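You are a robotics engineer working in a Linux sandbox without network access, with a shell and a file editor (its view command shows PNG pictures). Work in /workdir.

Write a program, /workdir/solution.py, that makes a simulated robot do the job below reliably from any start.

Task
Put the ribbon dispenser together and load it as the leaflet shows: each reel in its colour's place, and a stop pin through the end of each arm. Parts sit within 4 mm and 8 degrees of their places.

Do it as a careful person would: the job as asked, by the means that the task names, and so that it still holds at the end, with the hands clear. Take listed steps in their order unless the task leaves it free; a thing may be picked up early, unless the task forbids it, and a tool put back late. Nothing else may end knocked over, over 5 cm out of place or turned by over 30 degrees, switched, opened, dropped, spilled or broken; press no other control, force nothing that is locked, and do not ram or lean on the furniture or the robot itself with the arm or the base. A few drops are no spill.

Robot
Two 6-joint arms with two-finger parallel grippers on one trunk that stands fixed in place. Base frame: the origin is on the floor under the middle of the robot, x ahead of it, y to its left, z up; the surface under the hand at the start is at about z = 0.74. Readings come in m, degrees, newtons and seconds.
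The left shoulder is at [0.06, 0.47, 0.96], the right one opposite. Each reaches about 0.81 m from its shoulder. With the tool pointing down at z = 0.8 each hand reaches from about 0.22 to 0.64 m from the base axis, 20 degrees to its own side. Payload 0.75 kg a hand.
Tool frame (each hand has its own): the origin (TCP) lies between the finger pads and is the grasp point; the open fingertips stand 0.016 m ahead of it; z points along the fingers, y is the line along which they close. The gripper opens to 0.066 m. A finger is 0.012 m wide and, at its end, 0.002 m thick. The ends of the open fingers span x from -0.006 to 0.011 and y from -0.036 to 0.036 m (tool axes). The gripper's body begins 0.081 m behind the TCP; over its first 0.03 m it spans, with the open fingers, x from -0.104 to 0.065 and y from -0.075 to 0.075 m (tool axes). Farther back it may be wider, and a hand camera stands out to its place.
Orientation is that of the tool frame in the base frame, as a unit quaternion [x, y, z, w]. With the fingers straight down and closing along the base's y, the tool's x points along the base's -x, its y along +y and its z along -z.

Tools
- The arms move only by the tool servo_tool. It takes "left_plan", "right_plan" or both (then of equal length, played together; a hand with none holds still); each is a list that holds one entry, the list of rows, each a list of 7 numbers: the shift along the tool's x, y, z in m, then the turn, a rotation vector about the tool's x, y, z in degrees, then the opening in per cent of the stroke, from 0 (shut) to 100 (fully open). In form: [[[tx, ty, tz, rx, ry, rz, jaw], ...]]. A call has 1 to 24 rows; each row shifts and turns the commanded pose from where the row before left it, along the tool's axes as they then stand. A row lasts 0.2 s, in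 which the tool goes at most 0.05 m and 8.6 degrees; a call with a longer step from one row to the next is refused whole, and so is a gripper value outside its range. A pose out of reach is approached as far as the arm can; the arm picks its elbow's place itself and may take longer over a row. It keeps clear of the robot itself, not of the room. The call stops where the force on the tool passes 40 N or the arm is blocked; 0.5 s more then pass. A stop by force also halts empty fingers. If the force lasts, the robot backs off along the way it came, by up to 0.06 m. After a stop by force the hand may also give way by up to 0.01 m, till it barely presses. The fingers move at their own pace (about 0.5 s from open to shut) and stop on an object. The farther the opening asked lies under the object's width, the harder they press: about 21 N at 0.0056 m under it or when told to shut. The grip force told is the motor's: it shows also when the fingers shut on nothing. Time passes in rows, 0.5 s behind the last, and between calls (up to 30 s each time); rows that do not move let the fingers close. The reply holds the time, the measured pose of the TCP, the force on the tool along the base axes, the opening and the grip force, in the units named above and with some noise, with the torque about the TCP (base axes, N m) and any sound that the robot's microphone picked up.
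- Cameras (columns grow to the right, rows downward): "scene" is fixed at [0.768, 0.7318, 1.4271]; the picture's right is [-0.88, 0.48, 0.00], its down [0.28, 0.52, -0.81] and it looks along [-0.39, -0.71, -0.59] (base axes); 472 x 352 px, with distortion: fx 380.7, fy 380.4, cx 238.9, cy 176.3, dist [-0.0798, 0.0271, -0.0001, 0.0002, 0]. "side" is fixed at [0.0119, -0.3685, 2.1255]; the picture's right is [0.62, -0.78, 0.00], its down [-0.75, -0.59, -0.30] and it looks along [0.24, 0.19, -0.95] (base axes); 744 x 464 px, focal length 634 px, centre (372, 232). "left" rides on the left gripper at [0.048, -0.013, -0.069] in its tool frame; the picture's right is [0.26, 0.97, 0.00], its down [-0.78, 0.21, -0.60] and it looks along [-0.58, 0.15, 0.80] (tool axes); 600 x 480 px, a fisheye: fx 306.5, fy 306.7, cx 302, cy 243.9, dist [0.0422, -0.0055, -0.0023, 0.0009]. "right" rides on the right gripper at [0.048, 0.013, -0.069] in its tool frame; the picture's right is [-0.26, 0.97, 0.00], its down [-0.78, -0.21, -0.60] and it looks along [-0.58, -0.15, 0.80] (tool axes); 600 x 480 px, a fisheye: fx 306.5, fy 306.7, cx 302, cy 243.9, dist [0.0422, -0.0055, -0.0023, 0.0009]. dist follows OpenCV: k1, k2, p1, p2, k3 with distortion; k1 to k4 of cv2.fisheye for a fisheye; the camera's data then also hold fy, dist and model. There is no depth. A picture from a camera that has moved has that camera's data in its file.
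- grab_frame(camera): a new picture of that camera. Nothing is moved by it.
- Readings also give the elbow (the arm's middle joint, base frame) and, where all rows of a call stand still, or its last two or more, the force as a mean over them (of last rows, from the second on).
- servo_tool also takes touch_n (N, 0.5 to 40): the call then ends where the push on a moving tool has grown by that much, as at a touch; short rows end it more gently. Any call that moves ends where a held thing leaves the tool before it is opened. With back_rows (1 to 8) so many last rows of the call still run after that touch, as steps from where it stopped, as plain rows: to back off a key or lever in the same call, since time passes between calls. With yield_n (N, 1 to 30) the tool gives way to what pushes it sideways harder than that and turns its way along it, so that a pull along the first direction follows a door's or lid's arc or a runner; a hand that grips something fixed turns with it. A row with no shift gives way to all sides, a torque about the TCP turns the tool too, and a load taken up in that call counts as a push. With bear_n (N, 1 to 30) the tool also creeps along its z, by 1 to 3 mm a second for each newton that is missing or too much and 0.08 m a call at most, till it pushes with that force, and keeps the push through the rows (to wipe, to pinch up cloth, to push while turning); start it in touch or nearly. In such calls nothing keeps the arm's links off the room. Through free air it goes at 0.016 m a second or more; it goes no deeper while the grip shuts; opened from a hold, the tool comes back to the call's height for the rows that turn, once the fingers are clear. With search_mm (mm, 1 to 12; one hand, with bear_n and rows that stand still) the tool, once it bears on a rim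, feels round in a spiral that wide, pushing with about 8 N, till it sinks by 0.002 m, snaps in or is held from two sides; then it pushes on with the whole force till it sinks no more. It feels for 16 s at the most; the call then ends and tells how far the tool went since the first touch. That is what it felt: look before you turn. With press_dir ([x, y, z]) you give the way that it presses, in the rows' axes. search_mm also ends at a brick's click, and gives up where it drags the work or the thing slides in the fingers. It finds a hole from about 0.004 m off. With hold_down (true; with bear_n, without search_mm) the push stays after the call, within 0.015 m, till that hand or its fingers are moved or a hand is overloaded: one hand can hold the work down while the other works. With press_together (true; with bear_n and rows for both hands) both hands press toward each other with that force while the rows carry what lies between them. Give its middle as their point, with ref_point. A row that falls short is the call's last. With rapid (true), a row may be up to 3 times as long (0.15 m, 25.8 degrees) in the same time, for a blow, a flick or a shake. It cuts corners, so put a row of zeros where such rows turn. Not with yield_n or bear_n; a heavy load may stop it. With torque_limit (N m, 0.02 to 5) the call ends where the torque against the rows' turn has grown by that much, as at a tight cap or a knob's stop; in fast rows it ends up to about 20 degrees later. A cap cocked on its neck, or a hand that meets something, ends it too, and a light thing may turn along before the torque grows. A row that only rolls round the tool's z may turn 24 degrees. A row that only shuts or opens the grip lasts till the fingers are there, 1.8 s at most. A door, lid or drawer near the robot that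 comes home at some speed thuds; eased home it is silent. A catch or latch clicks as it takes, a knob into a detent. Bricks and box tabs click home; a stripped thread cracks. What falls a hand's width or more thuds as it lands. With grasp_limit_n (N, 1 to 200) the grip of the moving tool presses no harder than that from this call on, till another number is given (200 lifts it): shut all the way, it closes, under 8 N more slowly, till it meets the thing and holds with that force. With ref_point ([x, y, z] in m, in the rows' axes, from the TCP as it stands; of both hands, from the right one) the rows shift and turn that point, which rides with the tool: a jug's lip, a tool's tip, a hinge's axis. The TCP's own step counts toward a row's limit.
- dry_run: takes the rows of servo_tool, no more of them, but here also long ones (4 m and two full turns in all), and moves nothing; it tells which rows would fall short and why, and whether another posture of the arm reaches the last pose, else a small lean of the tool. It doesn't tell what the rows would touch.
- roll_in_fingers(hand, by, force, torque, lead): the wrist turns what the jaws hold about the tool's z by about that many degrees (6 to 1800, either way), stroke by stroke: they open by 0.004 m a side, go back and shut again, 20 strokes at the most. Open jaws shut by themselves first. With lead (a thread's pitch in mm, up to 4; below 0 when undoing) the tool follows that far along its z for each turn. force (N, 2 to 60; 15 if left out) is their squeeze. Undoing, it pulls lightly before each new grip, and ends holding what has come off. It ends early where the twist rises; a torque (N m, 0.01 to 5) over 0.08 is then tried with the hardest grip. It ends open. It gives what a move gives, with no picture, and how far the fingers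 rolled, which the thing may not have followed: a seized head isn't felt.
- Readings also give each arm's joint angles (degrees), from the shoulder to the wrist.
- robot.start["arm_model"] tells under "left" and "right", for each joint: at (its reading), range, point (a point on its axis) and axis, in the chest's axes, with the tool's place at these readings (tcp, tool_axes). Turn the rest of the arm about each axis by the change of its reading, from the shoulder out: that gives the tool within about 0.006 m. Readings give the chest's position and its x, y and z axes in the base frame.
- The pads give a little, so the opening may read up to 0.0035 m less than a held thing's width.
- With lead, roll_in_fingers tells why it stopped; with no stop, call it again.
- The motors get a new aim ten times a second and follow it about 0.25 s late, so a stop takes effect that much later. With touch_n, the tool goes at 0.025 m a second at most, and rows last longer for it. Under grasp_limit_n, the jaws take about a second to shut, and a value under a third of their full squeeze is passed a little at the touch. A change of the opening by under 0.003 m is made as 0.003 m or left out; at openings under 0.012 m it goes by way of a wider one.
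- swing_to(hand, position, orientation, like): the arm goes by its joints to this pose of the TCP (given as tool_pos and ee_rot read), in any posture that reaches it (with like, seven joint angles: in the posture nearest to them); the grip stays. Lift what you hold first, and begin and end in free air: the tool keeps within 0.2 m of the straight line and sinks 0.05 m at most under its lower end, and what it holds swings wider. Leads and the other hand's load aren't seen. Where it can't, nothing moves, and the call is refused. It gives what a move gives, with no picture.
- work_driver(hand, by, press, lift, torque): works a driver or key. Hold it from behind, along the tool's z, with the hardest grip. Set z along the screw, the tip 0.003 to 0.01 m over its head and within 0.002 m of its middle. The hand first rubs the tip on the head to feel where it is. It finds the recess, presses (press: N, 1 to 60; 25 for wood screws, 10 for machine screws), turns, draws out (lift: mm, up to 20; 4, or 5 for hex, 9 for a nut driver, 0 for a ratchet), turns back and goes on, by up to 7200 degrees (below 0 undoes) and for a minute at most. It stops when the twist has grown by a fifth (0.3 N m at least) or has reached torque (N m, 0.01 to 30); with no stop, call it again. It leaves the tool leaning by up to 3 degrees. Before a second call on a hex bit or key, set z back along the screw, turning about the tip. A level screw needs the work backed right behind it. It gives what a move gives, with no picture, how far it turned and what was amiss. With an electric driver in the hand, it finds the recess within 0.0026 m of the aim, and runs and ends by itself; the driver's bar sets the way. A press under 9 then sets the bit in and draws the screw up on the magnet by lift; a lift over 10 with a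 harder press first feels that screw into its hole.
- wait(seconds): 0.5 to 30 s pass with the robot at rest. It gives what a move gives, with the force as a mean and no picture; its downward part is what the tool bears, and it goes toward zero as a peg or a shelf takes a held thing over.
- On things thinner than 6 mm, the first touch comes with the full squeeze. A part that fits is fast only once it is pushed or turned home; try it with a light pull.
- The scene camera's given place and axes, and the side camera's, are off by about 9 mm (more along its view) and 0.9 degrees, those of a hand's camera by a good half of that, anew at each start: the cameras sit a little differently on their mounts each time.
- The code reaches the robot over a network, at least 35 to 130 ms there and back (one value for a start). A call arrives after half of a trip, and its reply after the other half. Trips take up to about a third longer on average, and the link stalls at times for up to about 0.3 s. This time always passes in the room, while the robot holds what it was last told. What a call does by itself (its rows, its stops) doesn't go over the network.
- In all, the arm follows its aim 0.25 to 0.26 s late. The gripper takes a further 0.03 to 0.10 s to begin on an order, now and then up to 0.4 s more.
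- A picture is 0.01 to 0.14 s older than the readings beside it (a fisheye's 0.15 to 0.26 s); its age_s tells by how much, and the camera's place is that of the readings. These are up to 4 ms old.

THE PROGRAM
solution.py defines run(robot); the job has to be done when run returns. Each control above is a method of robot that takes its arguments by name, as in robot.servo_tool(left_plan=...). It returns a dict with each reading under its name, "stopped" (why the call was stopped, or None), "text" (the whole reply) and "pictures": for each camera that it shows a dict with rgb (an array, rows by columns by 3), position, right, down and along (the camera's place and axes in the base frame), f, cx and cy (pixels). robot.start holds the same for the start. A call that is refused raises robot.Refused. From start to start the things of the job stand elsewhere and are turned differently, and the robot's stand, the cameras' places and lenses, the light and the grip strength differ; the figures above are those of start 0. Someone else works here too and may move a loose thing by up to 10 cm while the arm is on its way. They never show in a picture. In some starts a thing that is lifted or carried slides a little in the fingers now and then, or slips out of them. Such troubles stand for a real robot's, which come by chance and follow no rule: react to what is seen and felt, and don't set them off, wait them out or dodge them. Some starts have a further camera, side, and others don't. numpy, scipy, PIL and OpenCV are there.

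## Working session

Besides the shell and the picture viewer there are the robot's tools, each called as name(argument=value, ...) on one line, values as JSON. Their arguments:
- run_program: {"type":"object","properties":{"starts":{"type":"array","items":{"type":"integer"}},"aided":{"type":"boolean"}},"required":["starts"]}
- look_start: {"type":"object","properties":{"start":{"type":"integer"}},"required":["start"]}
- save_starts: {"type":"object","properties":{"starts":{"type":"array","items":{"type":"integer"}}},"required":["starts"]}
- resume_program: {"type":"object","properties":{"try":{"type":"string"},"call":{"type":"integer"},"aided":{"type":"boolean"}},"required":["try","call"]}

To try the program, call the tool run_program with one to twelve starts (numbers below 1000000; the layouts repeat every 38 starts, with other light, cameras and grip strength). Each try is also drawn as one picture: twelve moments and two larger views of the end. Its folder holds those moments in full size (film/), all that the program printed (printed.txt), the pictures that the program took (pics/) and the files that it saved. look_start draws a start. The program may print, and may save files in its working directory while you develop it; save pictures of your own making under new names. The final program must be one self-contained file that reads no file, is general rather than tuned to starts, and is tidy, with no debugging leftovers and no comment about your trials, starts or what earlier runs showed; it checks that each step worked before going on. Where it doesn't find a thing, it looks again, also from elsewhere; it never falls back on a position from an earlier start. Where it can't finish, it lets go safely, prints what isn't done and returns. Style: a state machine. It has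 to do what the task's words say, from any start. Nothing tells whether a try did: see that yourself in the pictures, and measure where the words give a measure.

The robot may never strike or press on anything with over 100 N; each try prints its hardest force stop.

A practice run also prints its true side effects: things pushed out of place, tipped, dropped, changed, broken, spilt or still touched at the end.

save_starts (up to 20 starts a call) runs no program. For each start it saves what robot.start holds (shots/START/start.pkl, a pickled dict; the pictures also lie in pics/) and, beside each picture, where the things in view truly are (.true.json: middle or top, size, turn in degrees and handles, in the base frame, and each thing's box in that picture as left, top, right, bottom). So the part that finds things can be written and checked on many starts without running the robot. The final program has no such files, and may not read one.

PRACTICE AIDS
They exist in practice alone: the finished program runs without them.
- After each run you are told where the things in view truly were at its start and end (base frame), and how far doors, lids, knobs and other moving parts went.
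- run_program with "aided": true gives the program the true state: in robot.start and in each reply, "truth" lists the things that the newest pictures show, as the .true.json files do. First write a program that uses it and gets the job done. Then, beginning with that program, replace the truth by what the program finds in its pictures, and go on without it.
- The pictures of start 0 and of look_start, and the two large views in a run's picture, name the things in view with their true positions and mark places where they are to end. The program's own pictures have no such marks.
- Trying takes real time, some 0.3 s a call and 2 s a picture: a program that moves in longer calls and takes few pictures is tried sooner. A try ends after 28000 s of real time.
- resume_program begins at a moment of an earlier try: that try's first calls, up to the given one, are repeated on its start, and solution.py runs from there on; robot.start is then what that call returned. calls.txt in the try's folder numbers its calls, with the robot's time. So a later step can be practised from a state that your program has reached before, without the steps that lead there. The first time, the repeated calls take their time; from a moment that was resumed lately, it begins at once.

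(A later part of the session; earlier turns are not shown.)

```bash
cd /workdir; cat src/a_geometry.py src/b_shapes.py
```

```text
"""Put the ribbon dispenser together and load it as its leaflet shows.

The hand cameras fit the known outlines of the parts. A Kalman filter keeps the place of every part and
learns the errors of both arms from the same fits. A state machine works through the leaflet's steps.
Lengths are in metres and angles in radians; a pose is a 4 x 4 matrix.
"""
import itertools

import cv2
import numpy as np
from scipy import ndimage
from scipy.optimize import linear_sum_assignment
from scipy.spatial import ConvexHull
from scipy.spatial.distance import cdist
from scipy.spatial.transform import Rotation

rad, deg, norm = np.radians, np.degrees, np.linalg.norm
X, Y, Z = np.eye(3)
MM = 0.001


# ---------------------------------------------------------------- geometry

def unit(v):
    v = np.asarray(v, float)
    return v / (norm(v, axis=-1, keepdims=True) + 1e-15)


def turn(vector):
    """The pose that turns by a rotation vector."""
    T = np.eye(4)
    T[:3, :3] = cv2.Rodrigues(np.asarray(vector, float))[0]
    return T


def shift(vector):
    T = np.eye(4)
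    T[:3, 3] = vector
    return T


def nudge(twist):
    """The pose that shifts by the first three numbers and turns by the last three."""
    T = turn(twist[3:])
    T[:3, 3] = twist[:3]
    return T


def twist_of(T):
    return np.r_[T[:3, 3], Rotation.from_matrix(T[:3, :3]).as_rotvec()]


def inverse(T):
    out = np.eye(4)
    out[:3, :3] = T[:3, :3].T
    out[:3, 3] = -T[:3, 3] @ T[:3, :3]
    return out


def apply(T, points):
    return np.asarray(points) @ T[:3, :3].T + T[:3, 3]


def adjoint(T):
    """Carries a twist from the frame T into the frame that T is given in."""
    R, (x, y, z) = T[:3, :3], T[:3, 3]
    out = np.zeros((6, 6))
    out[:3, :3] = out[3:, 3:] = R
    out[:3, 3:] = np.array([[0, -z, y], [z, 0, -x], [-y, x, 0]]) @ R
    return out


def frame(position, z, y):
    """The pose at a position with this z axis and a y axis as near to the given one as can be."""
    z = unit(z)
    y = unit(y - z * (z @ y))
    T = shift(position)
    T[:3, :3] = np.c_[np.cross(y, z), y, z]
    return T


def standing(x, y, z, yaw=0.0):
    return shift([x, y, z]) @ turn(Z * yaw)


def yaw_of(T):
    return np.arctan2(T[1, 0], T[0, 0])


def heading(angle):
    return np.array([np.cos(angle), np.sin(angle), 0.0])


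def wrap(angle, period=2 * np.pi):
    return (angle + period / 2) % period - period / 2


def angle_between(a, b):
    return np.arccos(np.clip(unit(a) @ unit(b), -1, 1))


def line(A, B, step, turn_step=rad(6)):
    """Poses on the straight way from A (left out) to B."""
    way, spin = B[:3, 3] - A[:3, 3], twist_of(inverse(A) @ B)[3:]
    n = int(max(1, np.ceil(norm(way) / step), np.ceil(norm(spin) / turn_step)))
    return [shift(way * k / n) @ A @ turn(spin * k / n) for k in range(1, n + 1)]


def spread(mm, degrees):
    """The covariance of a pose from deviations along and about its axes."""
    return np.diag(np.r_[np.ones(3) * mm * MM, np.ones(3) * rad(degrees)] ** 2)


# ---------------------------------------------------------------- the robot's build

SIDE = {'left': 1, 'right': -1}
OTHER = {'left': 'right', 'right': 'left'}
SHOULDER = {hand: np.array([0.06, 0.47 * s, 0.96]) for hand, s in SIDE.items()}
UPPER_ARM, FOREARM, HAND_LENGTH = np.array([0.05955, 0.0, 0.3]), 0.3, 0.1997
JOINT_AXES = (Z, Y, Y, Z, Y, Z)
JOINT_LOW, JOINT_HIGH = rad([-175, -104, 22, -175, 6, -175]), rad([175, 70, 178, 175, 126, 175])
STROKE = 0.066
CAMERA_MOUNT = {hand: frame([0.0478, -0.0127 * s, -0.0695], [-0.5767, 0.1527 * s, 0.8026],
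                            np.array([-0.7759, 0.2054 * s, -0.5965])) for hand, s in SIDE.items()}


def links(hand, q):
    """The frames of the six joints and of the tool at the joint angles q."""
    steps = (SHOULDER[hand], 0 * Z, UPPER_ARM, FOREARM * Z, 0 * Z, 0 * Z)
    frames, T = [], np.eye(4)
    for step, axis, angle in zip(steps, JOINT_AXES, q):
        T = T @ shift(step) @ turn(axis * angle)
        frames.append(T)
    return frames + [T @ shift(HAND_LENGTH * Z)]


def forward(hand, q):
    return links(hand, q)[-1]


def jacobian(hand, q):
    """The tool's twist, in its own axes, for a unit turn of each joint."""
    *joints, tool = links(hand, q)
    back = inverse(tool)
    return np.array([adjoint(back @ T)[:, 3:] @ axis for T, axis in zip(joints, JOINT_AXES)]).T


def leeway(q):
    """How far the joints are from their limits, from a stretched elbow and from a straight wrist."""
    return min((q - JOINT_LOW).min(), (JOINT_HIGH - q).min())


def solve(hand, T):
    """The joint angles (elbow up, wrist bent forward) that give the tool pose T, or None."""
    wrist = T[:3, 3] - HAND_LENGTH * T[:3, 2] - SHOULDER[hand]
    upper, crook = norm(UPPER_ARM), np.arctan2(UPPER_ARM[0], UPPER_ARM[2])
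    cosine = (wrist @ wrist - upper ** 2 - FOREARM ** 2) / (2 * upper * FOREARM)
    if abs(cosine) > 1:
        return None
    bend = np.arccos(cosine)
    waist = np.arctan2(wrist[1], wrist[0])
    lean = (np.arctan2(np.hypot(*wrist[:2]), wrist[2]) - crook
            - np.arctan2(FOREARM * np.sin(bend), upper + FOREARM * np.cos(bend)))
    M = (turn(Z * waist) @ turn(Y * (lean + bend + crook)))[:3, :3].T @ T[:3, :3]
    return np.array([waist, lean, bend + crook, np.arctan2(M[1, 2], M[0, 2]), np.arccos(np.clip(M[2, 2], -1, 1)),
                     np.arctan2(M[2, 1], -M[2, 0])])


def read_joints(reply, hand):
    """An arm's joint angles from a reply, refined by the tool's pose, which is told more finely."""
    s, told = SIDE[hand], rad(reply[hand + '_joint angles'])
    q = np.array([-s * told[0], told[1], told[3], -s * told[4], told[5], -s * told[6]])
    T = shift(reply[hand + '_tool_pos'])
    T[:3, :3] = Rotation.from_quat(reply[hand + '_ee_rot']).as_matrix()
    scale = np.repeat([10.0, 0.8], 3)
    J = jacobian(hand, q) * scale[:, None]
    return q + np.linalg.solve(J.T @ J + np.eye(6), J.T @ (scale * twist_of(inverse(forward(hand, q)) @ T)))


def finger_corners(width, side, heights):
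    """Corners of a finger's cross-sections at some distances from its tip, in the tool frame."""
    corners = []
    for h in heights:
        inner, outer = width / 2 + 0.05 * h, width / 2 + min(0.0025 + 0.42 * h, 0.028)
        corners += [[x, side * y, 0.016 - h] for y in (inner, outer)
                    for x in (max(-0.001 - 0.36 * h, -0.026), min(0.009 + 0.25 * h, 0.026))]
    return np.array(corners)


def hand_balls(width):
    """Balls (x, y, z, radius) in the tool frame that stand for the fingers, the gripper and its cameras."""
    fingers = np.vstack([finger_corners(width, s, (0, 0.008, 0.018, 0.03, 0.045, 0.06, 0.08)) for s in (1, -1)])
    body = [[x, y, -0.093, 0.013] for x in (-0.013, 0.013) for y in np.linspace(-0.063, 0.063, 7)]
    body += [[0.052, y, -0.082, 0.018] for y in (-0.012, 0.012)] + [[0.035, 0, -0.11, 0.022]]
    body += [[-0.082, 0, -0.123, 0.029], [-0.045, 0, -0.125, 0.024], [0, 0, -0.135, 0.042], [0, 0, -0.19, 0.04]]
    return np.vstack([np.c_[fingers, np.zeros(len(fingers))], body])


def arm_balls(hand, q):
    """Balls in the base frame that stand for the forearm."""
    elbow, wrist = (T[:3, 3] for T in links(hand, q)[2:4])
    return np.c_[np.linspace(elbow, wrist, 8), np.full(8, 0.038)]


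def carry(T, balls):
    return np.c_[apply(T, balls[:, :3]), balls[:, 3]]


# ---------------------------------------------------------------- the parts' shapes

TABLE, BOARD_TOP, FOOT_TOP = 0.740, 0.758, 0.768
REEL_RADIUS, HUB_RADIUS, BORE_RADIUS, REEL_WIDTH = 0.027, 0.0165, 0.00545, 0.025
PIN_RADIUS, PIN_HEAD, SHAFT_RADIUS, PIN_SHAFT = 0.006, 0.018, 0.002, 0.014
PLATE_HALF, TENON_DEPTH, ROD_RADIUS = 0.009, 0.020, 0.005
PLATE_OUTLINE = np.array([[72, 0], [72, 100], [66, 108.5], [56, 111.5], [36, 109], [-66, 60.5], [-72, 52],
                          [-72, 0]]) * MM
# Each of the upright's two rods: its y and z, and how far its holes and its ends lie from the plate's middle.
RODS = {'upper': (0.050, 0.088, 0.068, 0.078), 'lower': (-0.050, 0.043, 0.0935, 0.1035)}


def edge(points, tangents, face, other_face):
    """Samples of an edge: point, tangent, the normals of the two faces that meet there, and a weight."""
    n = len(points)
    columns = [np.broadcast_to(np.asarray(c, float), (n, 3)) for c in (points, tangents, face, other_face)]
    return np.c_[np.hstack(columns), np.full(n, min(1.0, 4.0 / n))]


def straight(a, b, n, face, other_face):
    return edge(np.linspace(a, b, n), unit(np.subtract(b, a)), face, other_face)


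def spokes(axis, n):
    u = unit(np.cross(axis, [0.3, 0.5, 0.81]))
    angles = np.linspace(0, 2 * np.pi, n, endpoint=False)[:, None]
    return np.cos(angles) * u + np.sin(angles) * np.cross(axis, u)


def ring(centre, axis, radius, n, rim=False):
    """A circle on the face whose normal is axis: a mark on that face, or the rim of a cylinder."""
    out = spokes(axis, n)
    samples = edge(centre + radius * out, np.cross(axis, out), axis, out if rim else axis)
    samples[:, 12] *= 2
    return samples


def flanks(a, b, radius, n, eye):
    """The two lines that bound a cylinder as it is seen from eye."""
    axis = unit(b - a)
    toward = eye - a - axis * (axis @ (eye - a))
    near = min(radius / (norm(toward) + 1e-9), 1.0)
    if near > 0.9:
        return []
    normals = [near * unit(toward) + s * np.sqrt(1 - near ** 2) * np.cross(axis, unit(toward)) for s in (1, -1)]
    return [straight(a + radius * m, b + radius * m, n, unit(eye - a), -unit(eye - a)) for m in normals]


def solid(points):
    """The planes (outward normal, offset) of the convex hull of some points."""
    return np.unique(ConvexHull(points).equations.round(6) + 0.0, axis=0)


def box(low, high):
    return np.array(list(itertools.product(*zip(low, high))))


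def cylinder(a, b, radius):
    rim = radius * spokes(unit(np.subtract(b, a)), 16)
    return np.vstack([a + rim, b + rim])


class Shape:
    """A part's convex pieces, and the edges that it shows to an eye given in the part's own frame."""
    round = False

    def __init__(self, *pieces):
        self.corners = np.vstack(pieces)
        self.solids = [solid(piece) for piece in pieces]
        self.radius = norm(self.corners, axis=1).max()
        self.balls = np.c_[self.corners, np.zeros(len(self.corners))]

    def edges(self, eye):
        return []


class Slab(Shape):
    """A board or the foot, with its origin in the middle of its top. The foot's slot runs along y."""

    def __init__(self, half_x, half_y, height, slot=False):
        super().__init__(box([-half_x, -half_y, -height], [half_x, half_y, 0]))
        self.half = np.array([half_x, half_y])
        self.lines = []
        for out, along in ((X, Y), (-X, Y), (Y, X), (-Y, X)):
            middle, reach = out * np.r_[self.half, 0], along * np.r_[self.half - 0.018, 0]
            self.lines.append(straight(middle - reach, middle + reach, 20, Z, out))
            self.lines.append(straight(middle - reach - height * Z, middle + reach - height * Z, 10, -Z, out))
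            if slot:
                middle, reach = out * [0.0091, 0.030, 0], along * [0.005, 0.025, 0]
                self.lines.append(straight(middle - reach, middle + reach, 10 if out[0] else 4, Z, Z))

    def edges(self, eye):
        return self.lines


class Upright(Shape):
    """Origin at the root of the tenon; x along the rods, to the right as seen from the front; z up."""

    def __init__(self):
        plate = np.array([[x, y, z] for x in (-PLATE_HALF, PLATE_HALF) for y, z in PLATE_OUTLINE])
        super().__init__(plate, box([-PLATE_HALF, -0.03, -TENON_DEPTH], [PLATE_HALF, 0.03, 0]),
                         *(cylinder([-end, y, z], [end, y, z], ROD_RADIUS) for y, z, _, end in RODS.values()))
        self.lines = []
        for s in (1, -1):
            for a, b, n, out in (((72, 5), (72, 94), 12, Y), ((-72, 5), (-72, 47), 7, -Y),
                                 ((-58, 64.5), (32, 107.5), 16, unit([0, -0.477, 1])),
                                 ((35, 0), (68, 0), 5, -Z), ((-35, 0), (-68, 0), 5, -Z),
                                 ((30, -4), (30, -16), 3, Y), ((-30, -4), (-30, -16), 3, -Y),
                                 ((-25, -20), (25, -20), 7, -Z)):
                ends = [np.r_[s * PLATE_HALF, np.array(p) * MM] for p in (a, b)]
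                self.lines.append(straight(*ends, n, s * X, out))

    def edges(self, eye):
        found = list(self.lines)
        for (y, z, hole, end), s in itertools.product(RODS.values(), (1, -1)):
            tip = np.array([s * end, y, z])
            found += flanks(np.array([s * 0.014, y, z]), tip - s * 0.003 * X, ROD_RADIUS, 12, eye)
            if norm(eye - tip) < 0.2:
                found.append(ring(tip - s * MM * X, s * X, ROD_RADIUS, 10))
                out = spokes(Z, 10)
                rim = 0.0021 * out + [s * hole, 0, 0]
                rim[:, 2] = np.sqrt(ROD_RADIUS ** 2 - rim[:, 1] ** 2)
                up = unit(rim * [0, 1, 1])
                found.append(edge(rim + [0, y, z], np.cross(up, out), up, up))
        return found


class Reel(Shape):
    """Origin in its middle, z along its bore."""
    round = True

    def __init__(self):
        super().__init__(cylinder(-REEL_WIDTH / 2 * Z, REEL_WIDTH / 2 * Z, REEL_RADIUS))
        self.lines = [ring(s * REEL_WIDTH / 2 * Z, s * Z, radius, n, radius == REEL_RADIUS) for s in (1, -1)
                      for radius, n in ((BORE_RADIUS, 12), (HUB_RADIUS, 24), (REEL_RADIUS, 24))]

    def edges(self, eye):
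        return self.lines + flanks(-0.009 * Z, 0.009 * Z, REEL_RADIUS, 4, eye)


class Pin(Shape):
    """Origin under the head, z from the shaft to the head."""
    round = True

    def __init__(self):
        super().__init__(cylinder(0 * Z, PIN_HEAD * Z, PIN_RADIUS), cylinder(-PIN_SHAFT * Z, 0 * Z, SHAFT_RADIUS))
        self.lines = [ring(PIN_HEAD * Z, Z, PIN_RADIUS, 14, True), ring(0 * Z, -Z, PIN_RADIUS, 14, True)]

    def edges(self, eye):
        return (self.lines + flanks(0.002 * Z, (PIN_HEAD - 0.002) * Z, PIN_RADIUS, 5, eye)
                + flanks(-(PIN_SHAFT - 0.002) * Z, -0.002 * Z, SHAFT_RADIUS, 6, eye))


class Fingers(Shape):
    """Both fingers at some opening, in the tool frame, with the edges that the hand's own camera sees."""

    def __init__(self, width):
        super().__init__(*(finger_corners(width, s, (0, 0.03, 0.06, 0.095)) for s in (1, -1)))
        self.lines = []
        for s in (1, -1):
            near, far = np.array([0.0091, s * width / 2, 0.015]), np.array([-0.0005, s * width / 2, 0.015])
            outer = near + s * 0.0025 * Y
            for a, way, n in ((near, far - near, 5), (far, 0.04 * np.array([-0.3527, s * 0.0968, -1]), 14),
                              (outer, 0.03 * np.array([0.205, s * 0.4172, -1]), 14)):
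                margin = 0.2 if n == 5 else 0.08
                self.lines.append(straight(a + margin * way, a + (1 - margin) * way, n, X - Z, Z - X))

    def edges(self, eye):
        return self.lines


FOOT, BOARD = Slab(0.105, 0.090, 0.028, slot=True), Slab(0.150, 0.120, 0.018)
UPRIGHT, REEL, PIN = Upright(), Reel(), Pin()
```

```bash
cd /workdir; cat src/c_vision.py src/d_world.py
```

```text
# ---------------------------------------------------------------- pictures

class View:
    """A picture from a hand's fisheye camera, with that arm's joint angles and opening."""

    def __init__(self, picture, hand, joints, width):
        self.hand, self.joints, self.width = hand, joints, width
        self.rgb = picture['rgb']
        self.lab = cv2.cvtColor(self.rgb.astype(np.float32) / 255, cv2.COLOR_RGB2Lab)
        self.centre = np.float32([picture['cx'], picture['cy']])
        self.focal, self.lens = np.float32([picture['f'], picture['fy']]), np.float32([*picture['dist'][::-1], 1])
        self.size = np.array(self.rgb.shape[1::-1])
        self.ridges = {}

    def project(self, points):
        """Pixels of points given in the camera's frame."""
        off = np.hypot(points[..., 0], points[..., 1]) + 1e-12
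        angle = np.minimum(np.arctan2(off, points[..., 2]), 1.6)
        return self.centre + self.focal * points[..., :2] * (angle * np.polyval(self.lens, angle ** 2) / off)[..., None]

    def inside(self, pixels):
        return (((pixels > 6) & (pixels < self.size - 7)).all(-1)
                & (norm((pixels - self.centre) / self.focal, axis=-1) < 1.08))

    def sample(self, image, pixels):
        """Values of an image at a two-dimensional array of pixels."""
        pixels = pixels.astype(np.float32)
        return cv2.remap(image, pixels[..., 0], pixels[..., 1], cv2.INTER_LINEAR, borderMode=cv2.BORDER_REPLICATE)

    def cells(self, points, tangents):
        """Where in the ridge maps some edge samples fall: direction, row and column."""
        pixels = self.project(points)
        ahead = self.project(points + 5e-4 * tangents) - pixels
        direction = np.round(np.arctan2(ahead[..., 0], -ahead[..., 1]) / (np.pi / 8)).astype(int) % 8
        u, v = np.clip(pixels + 0.5, 0, self.size - 1).astype(int).transpose(2, 0, 1)
        return direction, v, u

    def channels(self, shape):
        """The image in which a shape's edges are sought: the dark fingers need no colour."""
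        if isinstance(shape, Fingers):
            return np.dstack([self.rgb.max(2).clip(50, 130).astype(np.float32)] * 3) / 3
        return self.lab * np.float32([1, 1.5, 1.5])

    def ridge_maps(self, shape, blur):
        """For eight directions of an edge's normal: how surely such an edge runs within about blur pixels."""
        key = isinstance(shape, Fingers)
        if (key, 0) not in self.ridges:
            image = cv2.GaussianBlur(self.channels(shape), (0, 0), 1.0)
            gx, gy = (cv2.Sobel(image, -1, *order) / 8 for order in ((1, 0), (0, 1)))
            xx, xy, yy = (gx * gx).sum(2), (gx * gy).sum(2), (gy * gy).sum(2)
            direction, strength = np.arctan2(2 * xy, xx - yy), (xx + yy) / (xx + yy + 4.0)
            self.ridges[key, 0] = [strength * np.maximum(np.cos(direction - k * np.pi / 4), 0) ** 2 for k in range(8)]
        if (key, blur) not in self.ridges:
            disc = cv2.getStructuringElement(cv2.MORPH_ELLIPSE, (2 * blur - 1,) * 2)
            self.ridges[key, blur] = np.array([cv2.GaussianBlur(cv2.dilate(m, disc), (0, 0), 0.6 * blur)
                                               for m in self.ridges[key, 0]])
        return self.ridges[key, blur]


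def behind(points, T, planes, shrink):
    """Which points a convex solid at the pose T hides from an eye at the origin."""
    normals = planes[:, :3] @ T[:3, :3].T
    start = planes[:, 3] - normals @ T[:3, 3] + shrink
    end = points @ normals.T + start
    cut = start / (start - end + 1e-15)
    enter = np.where((start > 0) & (end <= 0), cut, 0).max(1)
    leave = np.where((start <= 0) & (end > 0), cut, 1).min(1)
    return (enter < leave) & ~((start > 0) & (end > 0)).any(1)


class Screens:
    """What may hide things from a camera: convex solids and balls, in the camera's frame."""

    def __init__(self, solids, balls):
        self.solids, self.balls = solids, balls

    def hide(self, points):
        hidden = np.zeros(len(points), bool)
        for T, planes, shrink in self.solids:
            hidden |= behind(points, T, planes, shrink)
        if len(self.balls):
            depth = self.balls[:, :3] @ unit(points).T
            miss = (self.balls[:, :3] ** 2).sum(1)[:, None] - depth ** 2
            hidden |= ((miss < self.balls[:, 3:] ** 2) & (depth > 0) & (depth < norm(points, axis=1))).any(0)
        return hidden


class Outline:
    """The samples of a shape's edges that a view should show if the shape is at T in the camera's frame."""

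    def __init__(self, view, shape, T, screens):
        self.view, self.shape = view, shape
        eye = inverse(T)[:3, 3]
        groups = shape.edges(eye)
        samples = np.vstack(groups)
        group = np.repeat(np.arange(len(groups)), [len(g) for g in groups])
        pitch = np.array([norm(g[1, :3] - g[0, :3]) for g in groups])[group]
        sight = unit(eye - samples[:, :3])
        facing = np.c_[(sight * samples[:, 6:9]).sum(1), (sight * samples[:, 9:12]).sum(1)]
        crease = (facing.min(1) > 0) & ((samples[:, 6:9] * samples[:, 9:12]).sum(1) < 0.9)
        self.points, self.tangents = samples[:, :3], samples[:, 3:6]
        points = apply(T, self.points)
        keep = (facing.max(1) > 0.1) & view.inside(view.project(points))
        if not isinstance(shape, Fingers):
            own = Screens([(T, planes, 0.0008) for planes in shape.solids], [])
            keep[keep] = ~own.hide(points[keep])
            keep[keep] = ~screens.hide(points[keep])
        self.points, self.tangents, self.weights = self.points[keep], self.tangents[keep], samples[keep, 12]
        self.crease, group = crease[keep], group[keep]
        pixels, normals = self.pixels(T)
        apart = pixels[None] - pixels[:, None]
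        across = np.abs((apart * normals[:, None]).sum(2))
        along = np.abs((apart * (normals[:, ::-1] * [1, -1])[:, None]).sum(2))
        pitch = pitch[keep] * view.focal[0] / norm(points[keep], axis=1)
        beside = (np.abs(normals @ normals.T) > 0.9) & (along < 0.6 * pitch + 1) & (group[:, None] != group)
        beside &= self.crease[:, None] | ~self.crease
        self.clear = ~(beside & (across < 3.5)).any(1)

    def pixels(self, T):
        """The samples' pixels and the edges' normals in the picture."""
        pixels = self.view.project(apply(T, self.points))
        ahead = self.view.project(apply(T, self.points + 1e-4 * self.tangents))
        return pixels, unit(ahead - pixels)[:, ::-1] * [1, -1]

    def slopes(self, T, normals):
        """How far each sample moves across its edge, in pixels, for a unit twist of the shape."""
        here = self.view.project(apply(T, self.points))
        return np.array([((self.view.project(apply(T @ nudge(1e-5 * d), self.points)) - here) * normals).sum(1)
                         for d in np.eye(6)]).T / 1e-5

    def scores(self, T, twists, blur):
        """How well the picture's edges agree with the outline for each of many twists of the shape."""
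        turns = Rotation.from_rotvec(twists[:, 3:]).as_matrix()
        points = apply(T, np.einsum('kij,nj->kni', turns, self.points) + twists[:, None, :3])
        cells = self.view.cells(points, np.einsum('kij,nj->kni', T[:3, :3] @ turns, self.tangents))
        weights = self.weights * np.where(self.crease, 0.4, 1.0)
        return self.view.ridge_maps(self.shape, blur)[cells] @ weights / weights.sum()

    def measure(self, image, T, reach):
        """The nearest strong edge across each sample: its offset and its steepness."""
        pixels, normals = self.pixels(T)
        steps = np.arange(-reach - 3, reach + 3.01, 0.5)
        across = pixels[:, None] + steps[:, None] * normals[:, None]
        along = (normals[:, ::-1] * [1, -1])[:, None]
        profile = sum(self.view.sample(image, across + k * along) for k in (-1.5, -0.5, 0.5, 1.5)) / 4
        steep = norm(ndimage.gaussian_filter1d(profile, 1.8, axis=1, order=1), axis=2) * 2
        peak = (steep[:, 1:-1] >= steep[:, :-2]) & (steep[:, 1:-1] > steep[:, 2:]) & (np.abs(steps[1:-1]) <= reach)
        best = (steep[:, 1:-1] * peak * np.exp(-0.6 * (steps[1:-1] / reach) ** 2)).argmax(1)
        rows = np.arange(len(pixels))
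        a, b, c = (steep[rows, best + k] for k in range(3))
        offsets = steps[best + 1] + np.clip(0.25 * (a - c) / (a - 2 * b + c - 1e-9), -0.25, 0.25)
        return normals, offsets, b * peak[rows, best]


def search(outline, T, covariance, blur, random):
    """The twist within a covariance at which an outline agrees best with the picture, from coarse to fine."""
    values, vectors = np.linalg.eigh(covariance)
    root = vectors * np.sqrt(values.clip(0))
    tries = random.standard_normal((2500, 6)) * 1.3
    tries[0] = 0
    for step, scale in ((0.4, blur), (0.2, (blur + 1) // 2), (0.1, (blur + 3) // 4), (0.04, 1), (0.0, 1)):
        merit = outline.scores(T, tries @ root.T, scale) - 0.004 * (tries ** 2).sum(1)
        best = tries[np.argsort(-merit)[:30]]
        tries = np.vstack([best, np.repeat(best, 25, 0) + step * random.standard_normal((750, 6))])
    return root @ best[0]


class Fit:
    """A shape fitted to a view, from a guess T of its pose in the camera's frame and that guess's covariance."""

    def __init__(self, view, shape, T, covariance, screens, random, doubt=None):
        self.twist, self.covariance = np.zeros(6), covariance
        self.support = self.evidence = self.surprise = 0.0
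        outline = Outline(view, shape, T, screens)
        if len(outline.points) < 8:
            return
        doubt = covariance if doubt is None else doubt
        slopes = outline.slopes(T, outline.pixels(T)[1])
        blur = np.percentile(np.sqrt(((slopes @ doubt) * slopes).sum(1)), 80)
        if blur > 1.8:
            self.twist = search(outline, T, doubt, int(np.clip(blur / 2.5, 1, 8)), random)
        image, prior = view.channels(shape), np.linalg.inv(covariance)
        for reach, anew in ((4.0, blur > 1.8), (3.0, False), (2.0, True), (2.0, False)):
            now = T @ nudge(self.twist)
            if anew:
                outline = Outline(view, shape, now, screens)
                if outline.clear.sum() < 8:
                    return
            normals, offsets, steepness = outline.measure(image, now, reach)
            slopes = outline.slopes(now, normals)
            weights = outline.weights * outline.clear * np.clip((steepness - 0.7) / 3, 0, 1) / 0.3 ** 2
            step = np.zeros(6)
            for scale in (reach / 2, reach / 3, reach / 4):
                trust = weights / (1 + ((offsets - slopes @ step) / scale) ** 2) ** 2
                information = prior + slopes.T @ (slopes * trust[:, None])
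                step = np.linalg.solve(information, slopes.T @ (trust * offsets) - prior @ self.twist)
            self.twist = twist_of(nudge(self.twist) @ nudge(step))
        self.covariance = np.linalg.inv(information)
        self.outline, self.met = outline, (np.abs(offsets - slopes @ step) < 0.9) & (steepness > 1.2)
        counted = outline.weights * outline.clear * np.where(outline.crease, 0.3, 1.0)
        self.evidence = counted.sum()
        self.support = counted @ self.met / self.evidence
        self.surprise = self.twist @ prior @ self.twist


# ---------------------------------------------------------------- the estimate of robot and parts

FIT_ERROR = spread(0.12, 0.12)
WANDER = spread(0.5, 0.12)


def standing_doubt(shape, mm, degrees):
    """The covariance of a part that stands flat at a known level."""
    return spread(np.array([mm, mm, 0.5]), np.array([0.15, 0.15, 0.1 if shape.round else degrees]))


class Node:
    """A frame whose pose in its parent's frame is part of the filter's state."""

    def __init__(self, name, parent, pose, columns, shape=None):
        self.name, self.parent, self.pose, self.columns, self.shape = name, parent, pose, columns, shape
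        self.lost = False


class Chain:
    """An arm's joints as a frame: their readings are known, their offsets are part of the filter's state."""

    def __init__(self, hand, parent, columns):
        self.hand, self.parent, self.columns = hand, parent, columns
        self.joints, self.offsets, self.width = np.zeros(6), np.zeros(6), STROKE

    @property
    def pose(self):
        return forward(self.hand, self.joints + self.offsets)


class World:
    """A Kalman filter over a tree of frames: the arms' errors, the cameras' mounts and the parts' poses."""

    def __init__(self):
        self.covariance, self.nodes, self.parts, self.fences = np.zeros((0, 0)), [], [], []
        self.random = np.random.default_rng(0)
        self.chain, self.tool, self.camera = {}, {}, {}
        for hand, s in SIDE.items():
            base = self.add(hand + ' base', None, np.eye(4), spread(1.5 * (1 + 0.3 * s), 0.05))
            self.chain[hand] = Chain(hand, base, self.grow(np.diag(rad([0.8, 1, 1.2, 2, 2.5, 2.5]) ** 2)))
            self.tool[hand] = self.add(hand + ' tool', self.chain[hand], np.eye(4), WANDER)
            self.camera[hand] = self.add(hand + ' camera', self.tool[hand], CAMERA_MOUNT[hand],
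                                         spread(np.array([3.5, 3.5, 6]), 0.45))

    def grow(self, covariance):
        n = len(self.covariance)
        self.covariance = np.pad(self.covariance, (0, 6))
        self.covariance[n:, n:] = covariance
        return slice(n, n + 6)

    def add(self, name, parent, pose, covariance, shape=None):
        node = Node(name, parent, pose, self.grow(covariance), shape)
        self.nodes.append(node)
        if shape is not None:
            self.parts.append(node)
        return node

    def discard(self, part):
        """Takes back the part that was added last."""
        self.parts.remove(part)
        self.nodes.remove(part)
        self.covariance = self.covariance[:-6, :-6]

    def pose(self, node, within=None):
        T = np.eye(4)
        while node is not None:
            T, node = node.pose @ T, node.parent
        return T if within is None else inverse(self.pose(within)) @ T

    def slope(self, node, within=None):
        """How a frame's pose, in the base frame or within another frame, depends on the filter's state."""
        J, T, link = np.zeros((6, len(self.covariance))), np.eye(4), node
        while link is not None:
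            own = jacobian(link.hand, link.joints + link.offsets) if isinstance(link, Chain) else np.eye(6)
            J[:, link.columns] = adjoint(inverse(T)) @ own
            T, link = link.pose @ T, link.parent
        return J if within is None else J - adjoint(inverse(T) @ self.pose(within)) @ self.slope(within)

    def doubt(self, node, within=None):
        J = self.slope(node, within)
        return J @ self.covariance @ J.T

    def correct(self, J, prior, twist, posterior):
        """Takes in that a pose with the slope J and the covariance prior was found at twist, with posterior."""
        gain = self.covariance @ J.T @ np.linalg.inv(prior)
        self.covariance = self.covariance - gain @ (prior - posterior) @ gain.T
        self.covariance = (self.covariance + self.covariance.T) / 2
        change = gain @ twist
        for node in self.nodes:
            node.pose = node.pose @ nudge(change[node.columns])
        for chain in self.chain.values():
            chain.offsets = chain.offsets + change[chain.columns]

    def impose(self, node, within, pose, covariance):
        """Takes in that a frame is known to be at this pose within another, as far as the covariance says."""
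        J = self.slope(node, within)
        prior = J @ self.covariance @ J.T + 1e-12 * np.eye(6)
        gain = prior @ np.linalg.inv(prior + covariance)
        self.correct(J, prior, gain @ twist_of(inverse(self.pose(node, within)) @ pose), prior - gain @ prior)

    def loosen(self, node, covariance):
        self.covariance[node.columns, node.columns] += covariance

    def put(self, node, parent, pose, covariance):
        """Forgets what was known of a frame's pose and starts from a new guess."""
        node.parent, node.pose, node.lost = parent, pose, False
        self.covariance[node.columns] = self.covariance[:, node.columns] = 0
        self.loosen(node, covariance)

    def attach(self, node, parent, covariance):
        """From now on a frame moves with another; in being taken over it may shift by the covariance."""
        F = np.eye(len(self.covariance))
        F[node.columns] = self.slope(node, parent)
        node.pose, node.parent = self.pose(node, parent), parent
        self.covariance = F @ self.covariance @ F.T
        self.loosen(node, covariance)

    def track(self, hand, joints, width):
        """Takes in an arm's readings. The errors that its offsets don't explain change as the arm moves."""
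        chain, tool = self.chain[hand], self.tool[hand]
        kept = np.exp(-norm(joints - chain.joints) / 1.0)
        chain.joints, chain.width = joints, width
        tool.pose = nudge(kept * twist_of(tool.pose))
        self.covariance[tool.columns] *= kept
        self.covariance[:, tool.columns] *= kept
        self.loosen(tool, (1 - kept ** 2) * WANDER)

    def tool_at(self, hand, joints):
        """Where the tool truly is when the joints read these angles."""
        chain = self.chain[hand]
        return chain.parent.pose @ forward(hand, joints + chain.offsets) @ self.tool[hand].pose

    def joints_for(self, hand, T, margin=rad(2)):
        """What the joints read when the tool truly is at T, or None if that is out of reach."""
        chain = self.chain[hand]
        joints = solve(hand, inverse(chain.parent.pose) @ T @ inverse(self.tool[hand].pose))
        if joints is None or leeway(joints - chain.offsets) < margin:
            return None
        return joints - chain.offsets

    def screens(self, hand, but=None, parts=True):
        """What may hide something from a hand's camera: the robot, the table and all parts but one."""
        back = inverse(self.pose(self.camera[hand]))
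        solids = [(back, np.array([[0, 0, 1, -TABLE]]), 0.002)]
        for part in self.parts if parts else ():
            if part is not but and not part.lost:
                solids += [(back @ self.pose(part), planes, 0.0008) for planes in part.shape.solids]
        solids += [(inverse(self.camera[hand].pose), planes, -0.0015) for planes in Fingers(self.chain[hand].width).solids]
        far = self.chain[OTHER[hand]]
        tool = back @ self.pose(self.tool[far.hand])
        solids += [(tool, planes, -0.0015) for planes in Fingers(far.width).solids]
        balls = np.vstack([carry(tool, hand_balls(far.width)), carry(back, arm_balls(far.hand, far.joints))])
        return Screens(solids, balls[balls[:, 3] > 0] * [1, 1, 1, 1.25])

    def observe(self, view, part, shape=None, doubt=None, least=0.55):
        """Fits a part to a view and takes the fit in if it is good. Gives True, False, or None if out of sight."""
        camera, shape = self.camera[view.hand], shape or part.shape
        T, J = self.pose(part, camera), self.slope(part, camera)
        if angle_between(T[:3, 3], Z) > 1.1 + np.arctan2(shape.radius, norm(T[:3, 3])):
            return None
        prior = J @ self.covariance @ J.T + FIT_ERROR
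        fit = Fit(view, shape, T, prior, self.screens(view.hand, part), self.random, doubt)
        if fit.evidence < 6:
            return None
        if fit.support < least or fit.surprise > 30:
            return False
        self.correct(J, prior, fit.twist, fit.covariance)
        return True

    def begin(self, view):
        """Makes the view's readings the current ones, with the noise that they have."""
        self.track(view.hand, view.joints, view.width)
        self.loosen(self.tool[view.hand], spread(0.1, 0.05))

    def observe_fingers(self, view):
        return self.observe(view, self.tool[view.hand], Fingers(view.width))
```

```bash
cd /workdir; cat src/e_finding.py
```

```text
# ---------------------------------------------------------------- finding things

# Each ribbon's red, green and blue as shares of those of the white hub beside it.
RIBBONS = {'red': (0.98, 0.16, 0.20), 'orange': (1.02, 0.51, 0.06), 'yellow': (1.05, 0.94, 0.24),
           'green': (0.16, 0.52, 0.21), 'blue': (0.20, 0.42, 0.81), 'purple': (0.53, 0.27, 0.77),
           'pink': (1.07, 0.72, 0.84), 'cream': (1.03, 1.00, 0.85), 'teal': (0.12, 0.63, 0.62),
           'brown': (0.46, 0.28, 0.14)}


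class Chart:
    """A view redrawn as the map of a level plane: rows run along x, columns along y."""
    ORIGIN, SIZE = np.array([0.14, -0.66]), np.array([0.72, 1.32])

    def __init__(self, world, view, level, step):
        self.step, camera = step, world.pose(world.camera[view.hand])
        x, y = np.meshgrid(*(start + np.arange(0, size, step) for start, size in zip(self.ORIGIN, self.SIZE)),
                           indexing='ij')
        self.sights = apply(inverse(camera), np.dstack([x, y, np.full_like(x, level)])).astype(np.float32)
        pixels = view.project(self.sights)
        self.rgb = view.sample(view.rgb, pixels).astype(np.float32) + 1
        coarse = self.sights[::3, ::3]
        hidden = world.screens(view.hand, parts=False).hide(coarse.reshape(-1, 3)).reshape(coarse.shape[:2])
        self.seen = view.inside(pixels) & ~hidden.repeat(3, 0).repeat(3, 1)[:x.shape[0], :x.shape[1]]
        self.seen &= np.hypot(x - camera[0, 3], y - camera[1, 3]) < 1.4 * (camera[2, 3] - level)

    def mean(self, image, inner, outer):
        """The mean of an image over a ring about each place."""
        n = int(outer / self.step)
        r = np.hypot(*np.mgrid[-n:n + 1, -n:n + 1]) * self.step
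        mask = ((r >= inner) & (r <= outer)).astype(np.float32)
        return cv2.filter2D(image.astype(np.float32), -1, mask / mask.sum())

    def peaks(self, score, least, apart):
        """The cells where a score is over least and the highest within a distance, best first."""
        top = (score > least) & (score == ndimage.maximum_filter(score, int(2 * apart / self.step) + 1))
        return [tuple(cell) for cell in np.argwhere(top)[np.argsort(-score[top])]]


def spot_reels(world, view):
    """Lines of sight to white hubs with a dark bore."""
    chart = Chart(world, view, BOARD_TOP + REEL_WIDTH, 0.002)
    white = chart.rgb.min(2)
    hub, square, bright, seen = (chart.mean(image, 0.008, 0.0135)
                                 for image in (white, white ** 2, chart.rgb.max(2), chart.seen))
    score = 1 - (chart.mean(white, 0, 0.003) + 2 * np.sqrt(np.abs(square - hub ** 2)) + bright - hub) / hub
    return [chart.sights[cell] for cell in chart.peaks(score * (seen > 0.99), 0.05, 0.02)[:14]]


def spot_pins(world, view):
    """Lines of sight to small red spots."""
    chart = Chart(world, view, BOARD_TOP + PIN_HEAD / 2, 0.002)
    red = (chart.rgb[..., 0] > 2 * chart.rgb[..., 1:].max(2)) & (chart.rgb[..., 0] > 40)
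    score = chart.mean(red, 0, 0.008) - 3 * chart.mean(red, 0.018, 0.03)
    return [chart.sights[cell] for cell in chart.peaks(score * chart.seen, 0.25, 0.02)[:10]]


def spot_slabs(world, view, shape, white):
    """Lines of sight to the middle of the brown foot or of blue-grey boards, each with its yaw."""
    chart = Chart(world, view, FOOT_TOP if shape is FOOT else BOARD_TOP, 0.005)
    red, green, blue = np.log(chart.rgb / white).transpose(2, 0, 1)
    if shape is FOOT:
        like = (red - green > 0.24) & (red - green < 0.6) & (red - blue > 0.5)
    else:
        like = (blue - red > 0.03) & (blue - red < 0.5) & (blue > -1.2)
    votes = np.where(chart.seen, np.where(like, 1, -0.6), 0).astype(np.float32)
    grid = np.dstack([*np.mgrid[-45:46, -45:46] * chart.step, np.zeros((91, 91))])
    yaws, scores = rad(np.arange(-90, 90, 3)), []
    for yaw in yaws:
        beyond = (np.abs(apply(turn(-Z * yaw), grid)[..., :2]) - shape.half).max(2)
        stencil = np.where(beyond < 0, 1, np.where(beyond < 0.03, -0.7, 0)) / (beyond < 0).sum()
        scores.append(cv2.filter2D(votes, -1, stencil.astype(np.float32), borderType=cv2.BORDER_CONSTANT))
    scores = np.array(scores)
    return [(chart.sights[i, j], yaws[scores[:, i, j].argmax()]) for i, j in chart.peaks(scores.max(0), 0.55, 0.15)]


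def spot_upright(world, views, white):
    """Likely places (x, y, yaw) of the standing upright, from its edges in several views at once."""
    lines = [straight([-0.9 * end, y + s * ROD_RADIUS, z], [0.9 * end, y + s * ROD_RADIUS, z], 6, Z, Z)
             for y, z, _, end in RODS.values() for s in (1, -1)]
    for x in (-PLATE_HALF, PLATE_HALF):
        lines += [straight([x, -0.058, 0.0645], [x, 0.032, 0.1075], 5, Z, Z),
                  straight([x, 0.072, 0.02], [x, 0.072, 0.09], 3, Z, Z),
                  straight([x, -0.072, 0.01], [x, -0.072, 0.04], 2, Z, Z)]
    samples, sheets = np.vstack(lines).astype(np.float32), []
    for view in views:
        red, green, blue = np.log((cv2.blur(view.rgb, (3, 3)) + 1.0) / white).transpose(2, 0, 1)
        wood = ((red - blue > 0.2) & (red - green < 0.3) & (red > -1.3)).astype(np.uint8)
        shown = cv2.erode((red > -1.3).astype(np.uint8), np.ones((9, 9))) * view.inside(np.indices(view.size).T)
        back = inverse(world.tool_at(view.hand, view.joints) @ world.camera[view.hand].pose).astype(np.float32)
        sheets.append((view, back, shown, shown * cv2.dilate(wood, np.ones((5, 5)))))

    def merit(places, blur):
        turns = Rotation.from_rotvec(places[:, 2:] * Z).as_matrix().astype(np.float32).transpose(0, 2, 1)
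        points = samples[:, :3] @ turns + np.c_[places[:, :2], np.full(len(places), 0.762)][:, None].astype(np.float32)
        tangents, total, count = samples[:, 3:6] @ turns, 0.0, 30.0
        for view, back, shown, gate in sheets:
            direction, v, u = view.cells(apply(back, points), tangents @ back[:3, :3].T)
            total += (view.ridge_maps(UPRIGHT, blur)[direction, v, u] * gate[v, u]).sum(1)
            count += shown[v, u].sum(1)
        return total / count

    places = np.mgrid[0.25:0.78:0.012, -0.05:0.56:0.012, 0:2 * np.pi:rad(10)].reshape(3, -1).T
    for blur, step, kept in ((5, 4, 1500), (3, 2, 300), (2, 1, 60), (1, 0, 60)):
        merits = np.concatenate([merit(batch, blur) for batch in np.array_split(places, len(places) // 4000 + 1)])
        best = places[np.argsort(-merits)[:kept]]
        places = np.repeat(best, 25, 0) + step * world.random.standard_normal((25 * kept, 3)) * [MM, MM, rad(0.8)]
    distinct = []
    for place in best:
        if all(norm((place - other) * [1, 1, 0.1]) > 0.02 for other in distinct):
            distinct.append(place)
    return distinct[:4]


def reel_shades(world, view, reel):
    """The colours of a reel's ribbon and hub, or None if too little of its face shows."""
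    T = world.pose(reel, world.camera[view.hand])
    face, screens, shades = -np.sign(T[:3, 2] @ T[:3, 3]) * REEL_WIDTH / 2 * Z, world.screens(view.hand, reel), []
    for radius in (0.022, 0.011):
        points = apply(T, face + radius * spokes(Z, 24))
        pixels = view.project(points)
        pixels = pixels[view.inside(pixels) & ~screens.hide(points)]
        if len(pixels) < 14:
            return None
        shades.append(np.median(view.sample(view.rgb, pixels[None])[0], axis=0) + 1)
    return shades


def ribbon_name(ribbon, hub):
    misses = {name: norm(ribbon / hub - shares) for name, shares in RIBBONS.items()}
    name = min(misses, key=misses.get)
    return name if misses[name] < 0.2 else None


class Scene:
    """The parts of the job: finds them in views and follows them from view to view."""

    def __init__(self, world):
        self.world, self.named, self.pins, self.white = world, {}, [], {}

    def known(self, name):
        return name in self.named and not self.named[name].lost

    def ground(self, point):
        """The height of what lies at a place: the foot, a board or the table."""
        for part in self.world.parts:
            if isinstance(part.shape, Slab) and not part.lost:
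                T = self.world.pose(part)
                if (np.abs(apply(inverse(T), point)[:2]) < part.shape.half).all():
                    return T[2, 3]
        return TABLE

    def meet(self, view, sight, level):
        """Where a line of sight meets a level."""
        camera = self.world.pose(self.world.camera[view.hand])
        way = camera[:3, :3] @ sight
        return camera[:3, 3] + way * (level - camera[2, 3]) / way[2]

    def audition(self, view, shape, pose, mm, degrees, least):
        """A new part at about this pose, if its outline is there in the view; otherwise None."""
        part = self.world.add(None, None, pose, standing_doubt(shape, 30, 15), shape)
        if self.world.observe(view, part, doubt=spread(np.array([mm, mm, 1]), np.array([0.3, 0.3, degrees])),
                              least=least):
            return part
        return self.world.discard(part)

    def christen(self, part, name):
        """Gives a new part its name, in place of the part that had it."""
        if name in self.named:
            self.world.parts.remove(self.named[name])
        part.name, self.named[name] = name, part

    def crowded(self, point, shape, distance):
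        return any(part.shape is shape and not part.lost and norm(self.world.pose(part)[:2, 3] - point[:2]) < distance
                   for part in self.world.parts)

    def find_reels(self, view):
        for sight in spot_reels(self.world, view):
            point = self.meet(view, sight, BOARD_TOP + REEL_WIDTH)
            if self.crowded(point, REEL, 0.03):
                continue
            boards_known = all(self.known(hand + ' board') for hand in SIDE)
            ground = self.ground(point) if boards_known else BOARD_TOP
            point = self.meet(view, sight, ground + REEL_WIDTH) - REEL_WIDTH / 2 * Z
            reel = self.audition(view, REEL, shift(point), 2, 0, 0.75)
            shades = reel and reel_shades(self.world, view, reel)
            name = shades and ribbon_name(*shades)
            if name and (name not in self.named or self.named[name].parent is None):
                self.christen(reel, name)
                self.white[view.hand] = shades[1]
            elif reel:
                self.world.parts.remove(reel)

    def find_slabs(self, view):
        for shape, level, names in ((FOOT, FOOT_TOP, ['foot']), (BOARD, BOARD_TOP, ['left board', 'right board'])):
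            if view.hand not in self.white or all(map(self.known, names)):
                continue
            for sight, yaw in spot_slabs(self.world, view, shape, self.white[view.hand]):
                point = self.meet(view, sight, level)
                name = names[0] if point[1] > 0 else names[-1]
                slab = not self.known(name) and self.audition(view, shape, standing(*point, yaw), 6, 2, 0.7)
                if slab:
                    self.christen(slab, name)

    def find_pins(self, view):
        self.pins = [pin for pin in self.pins if not pin.lost]
        for sight in spot_pins(self.world, view) if len(self.pins) < 4 else ():
            point = self.meet(view, sight, BOARD_TOP + PIN_HEAD / 2) - PIN_HEAD / 2 * Z
            if self.ground(point) == TABLE or self.crowded(point, PIN, 0.02) or self.crowded(point, REEL, 0.03):
                continue
            pin = self.audition(view, PIN, shift(point), 2, 0, 0.6)
            if pin:
                pin.name = 'pin'
                self.pins.append(pin)

    def find_upright(self, views):
        """Looks for the upright in several views of one camera; it stands on the table or in a board's slot."""
        for x, y, yaw in spot_upright(self.world, views, self.white[views[0].hand]):
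            level = TABLE + TENON_DEPTH + (0.004 if self.ground([x, y, 0]) > TABLE else 0)
            part, votes = self.world.add(None, None, standing(x, y, level, yaw), standing_doubt(UPRIGHT, 3, 2), UPRIGHT), []
            for view in views:
                self.world.begin(view)
                votes.append(self.world.observe(view, part))
            if votes.count(True) > max(1, votes.count(False)):
                return self.christen(part, 'upright')
            self.world.discard(part)

    def follow(self, view, first=()):
        """Fits the known parts near the camera, the large ones first. Gives the outcome for each."""
        camera = self.world.camera[view.hand]
        near = [part for part in self.world.parts if not part.lost and part not in first
                and norm(self.world.pose(part, camera)[:3, 3]) < (0.3 if part.shape is PIN else 0.5)]
        near.sort(key=lambda part: (not isinstance(part.shape, Slab), norm(self.world.pose(part, camera)[:3, 3])))
        return {part: self.world.observe(view, part) for part in near + list(first)}
```

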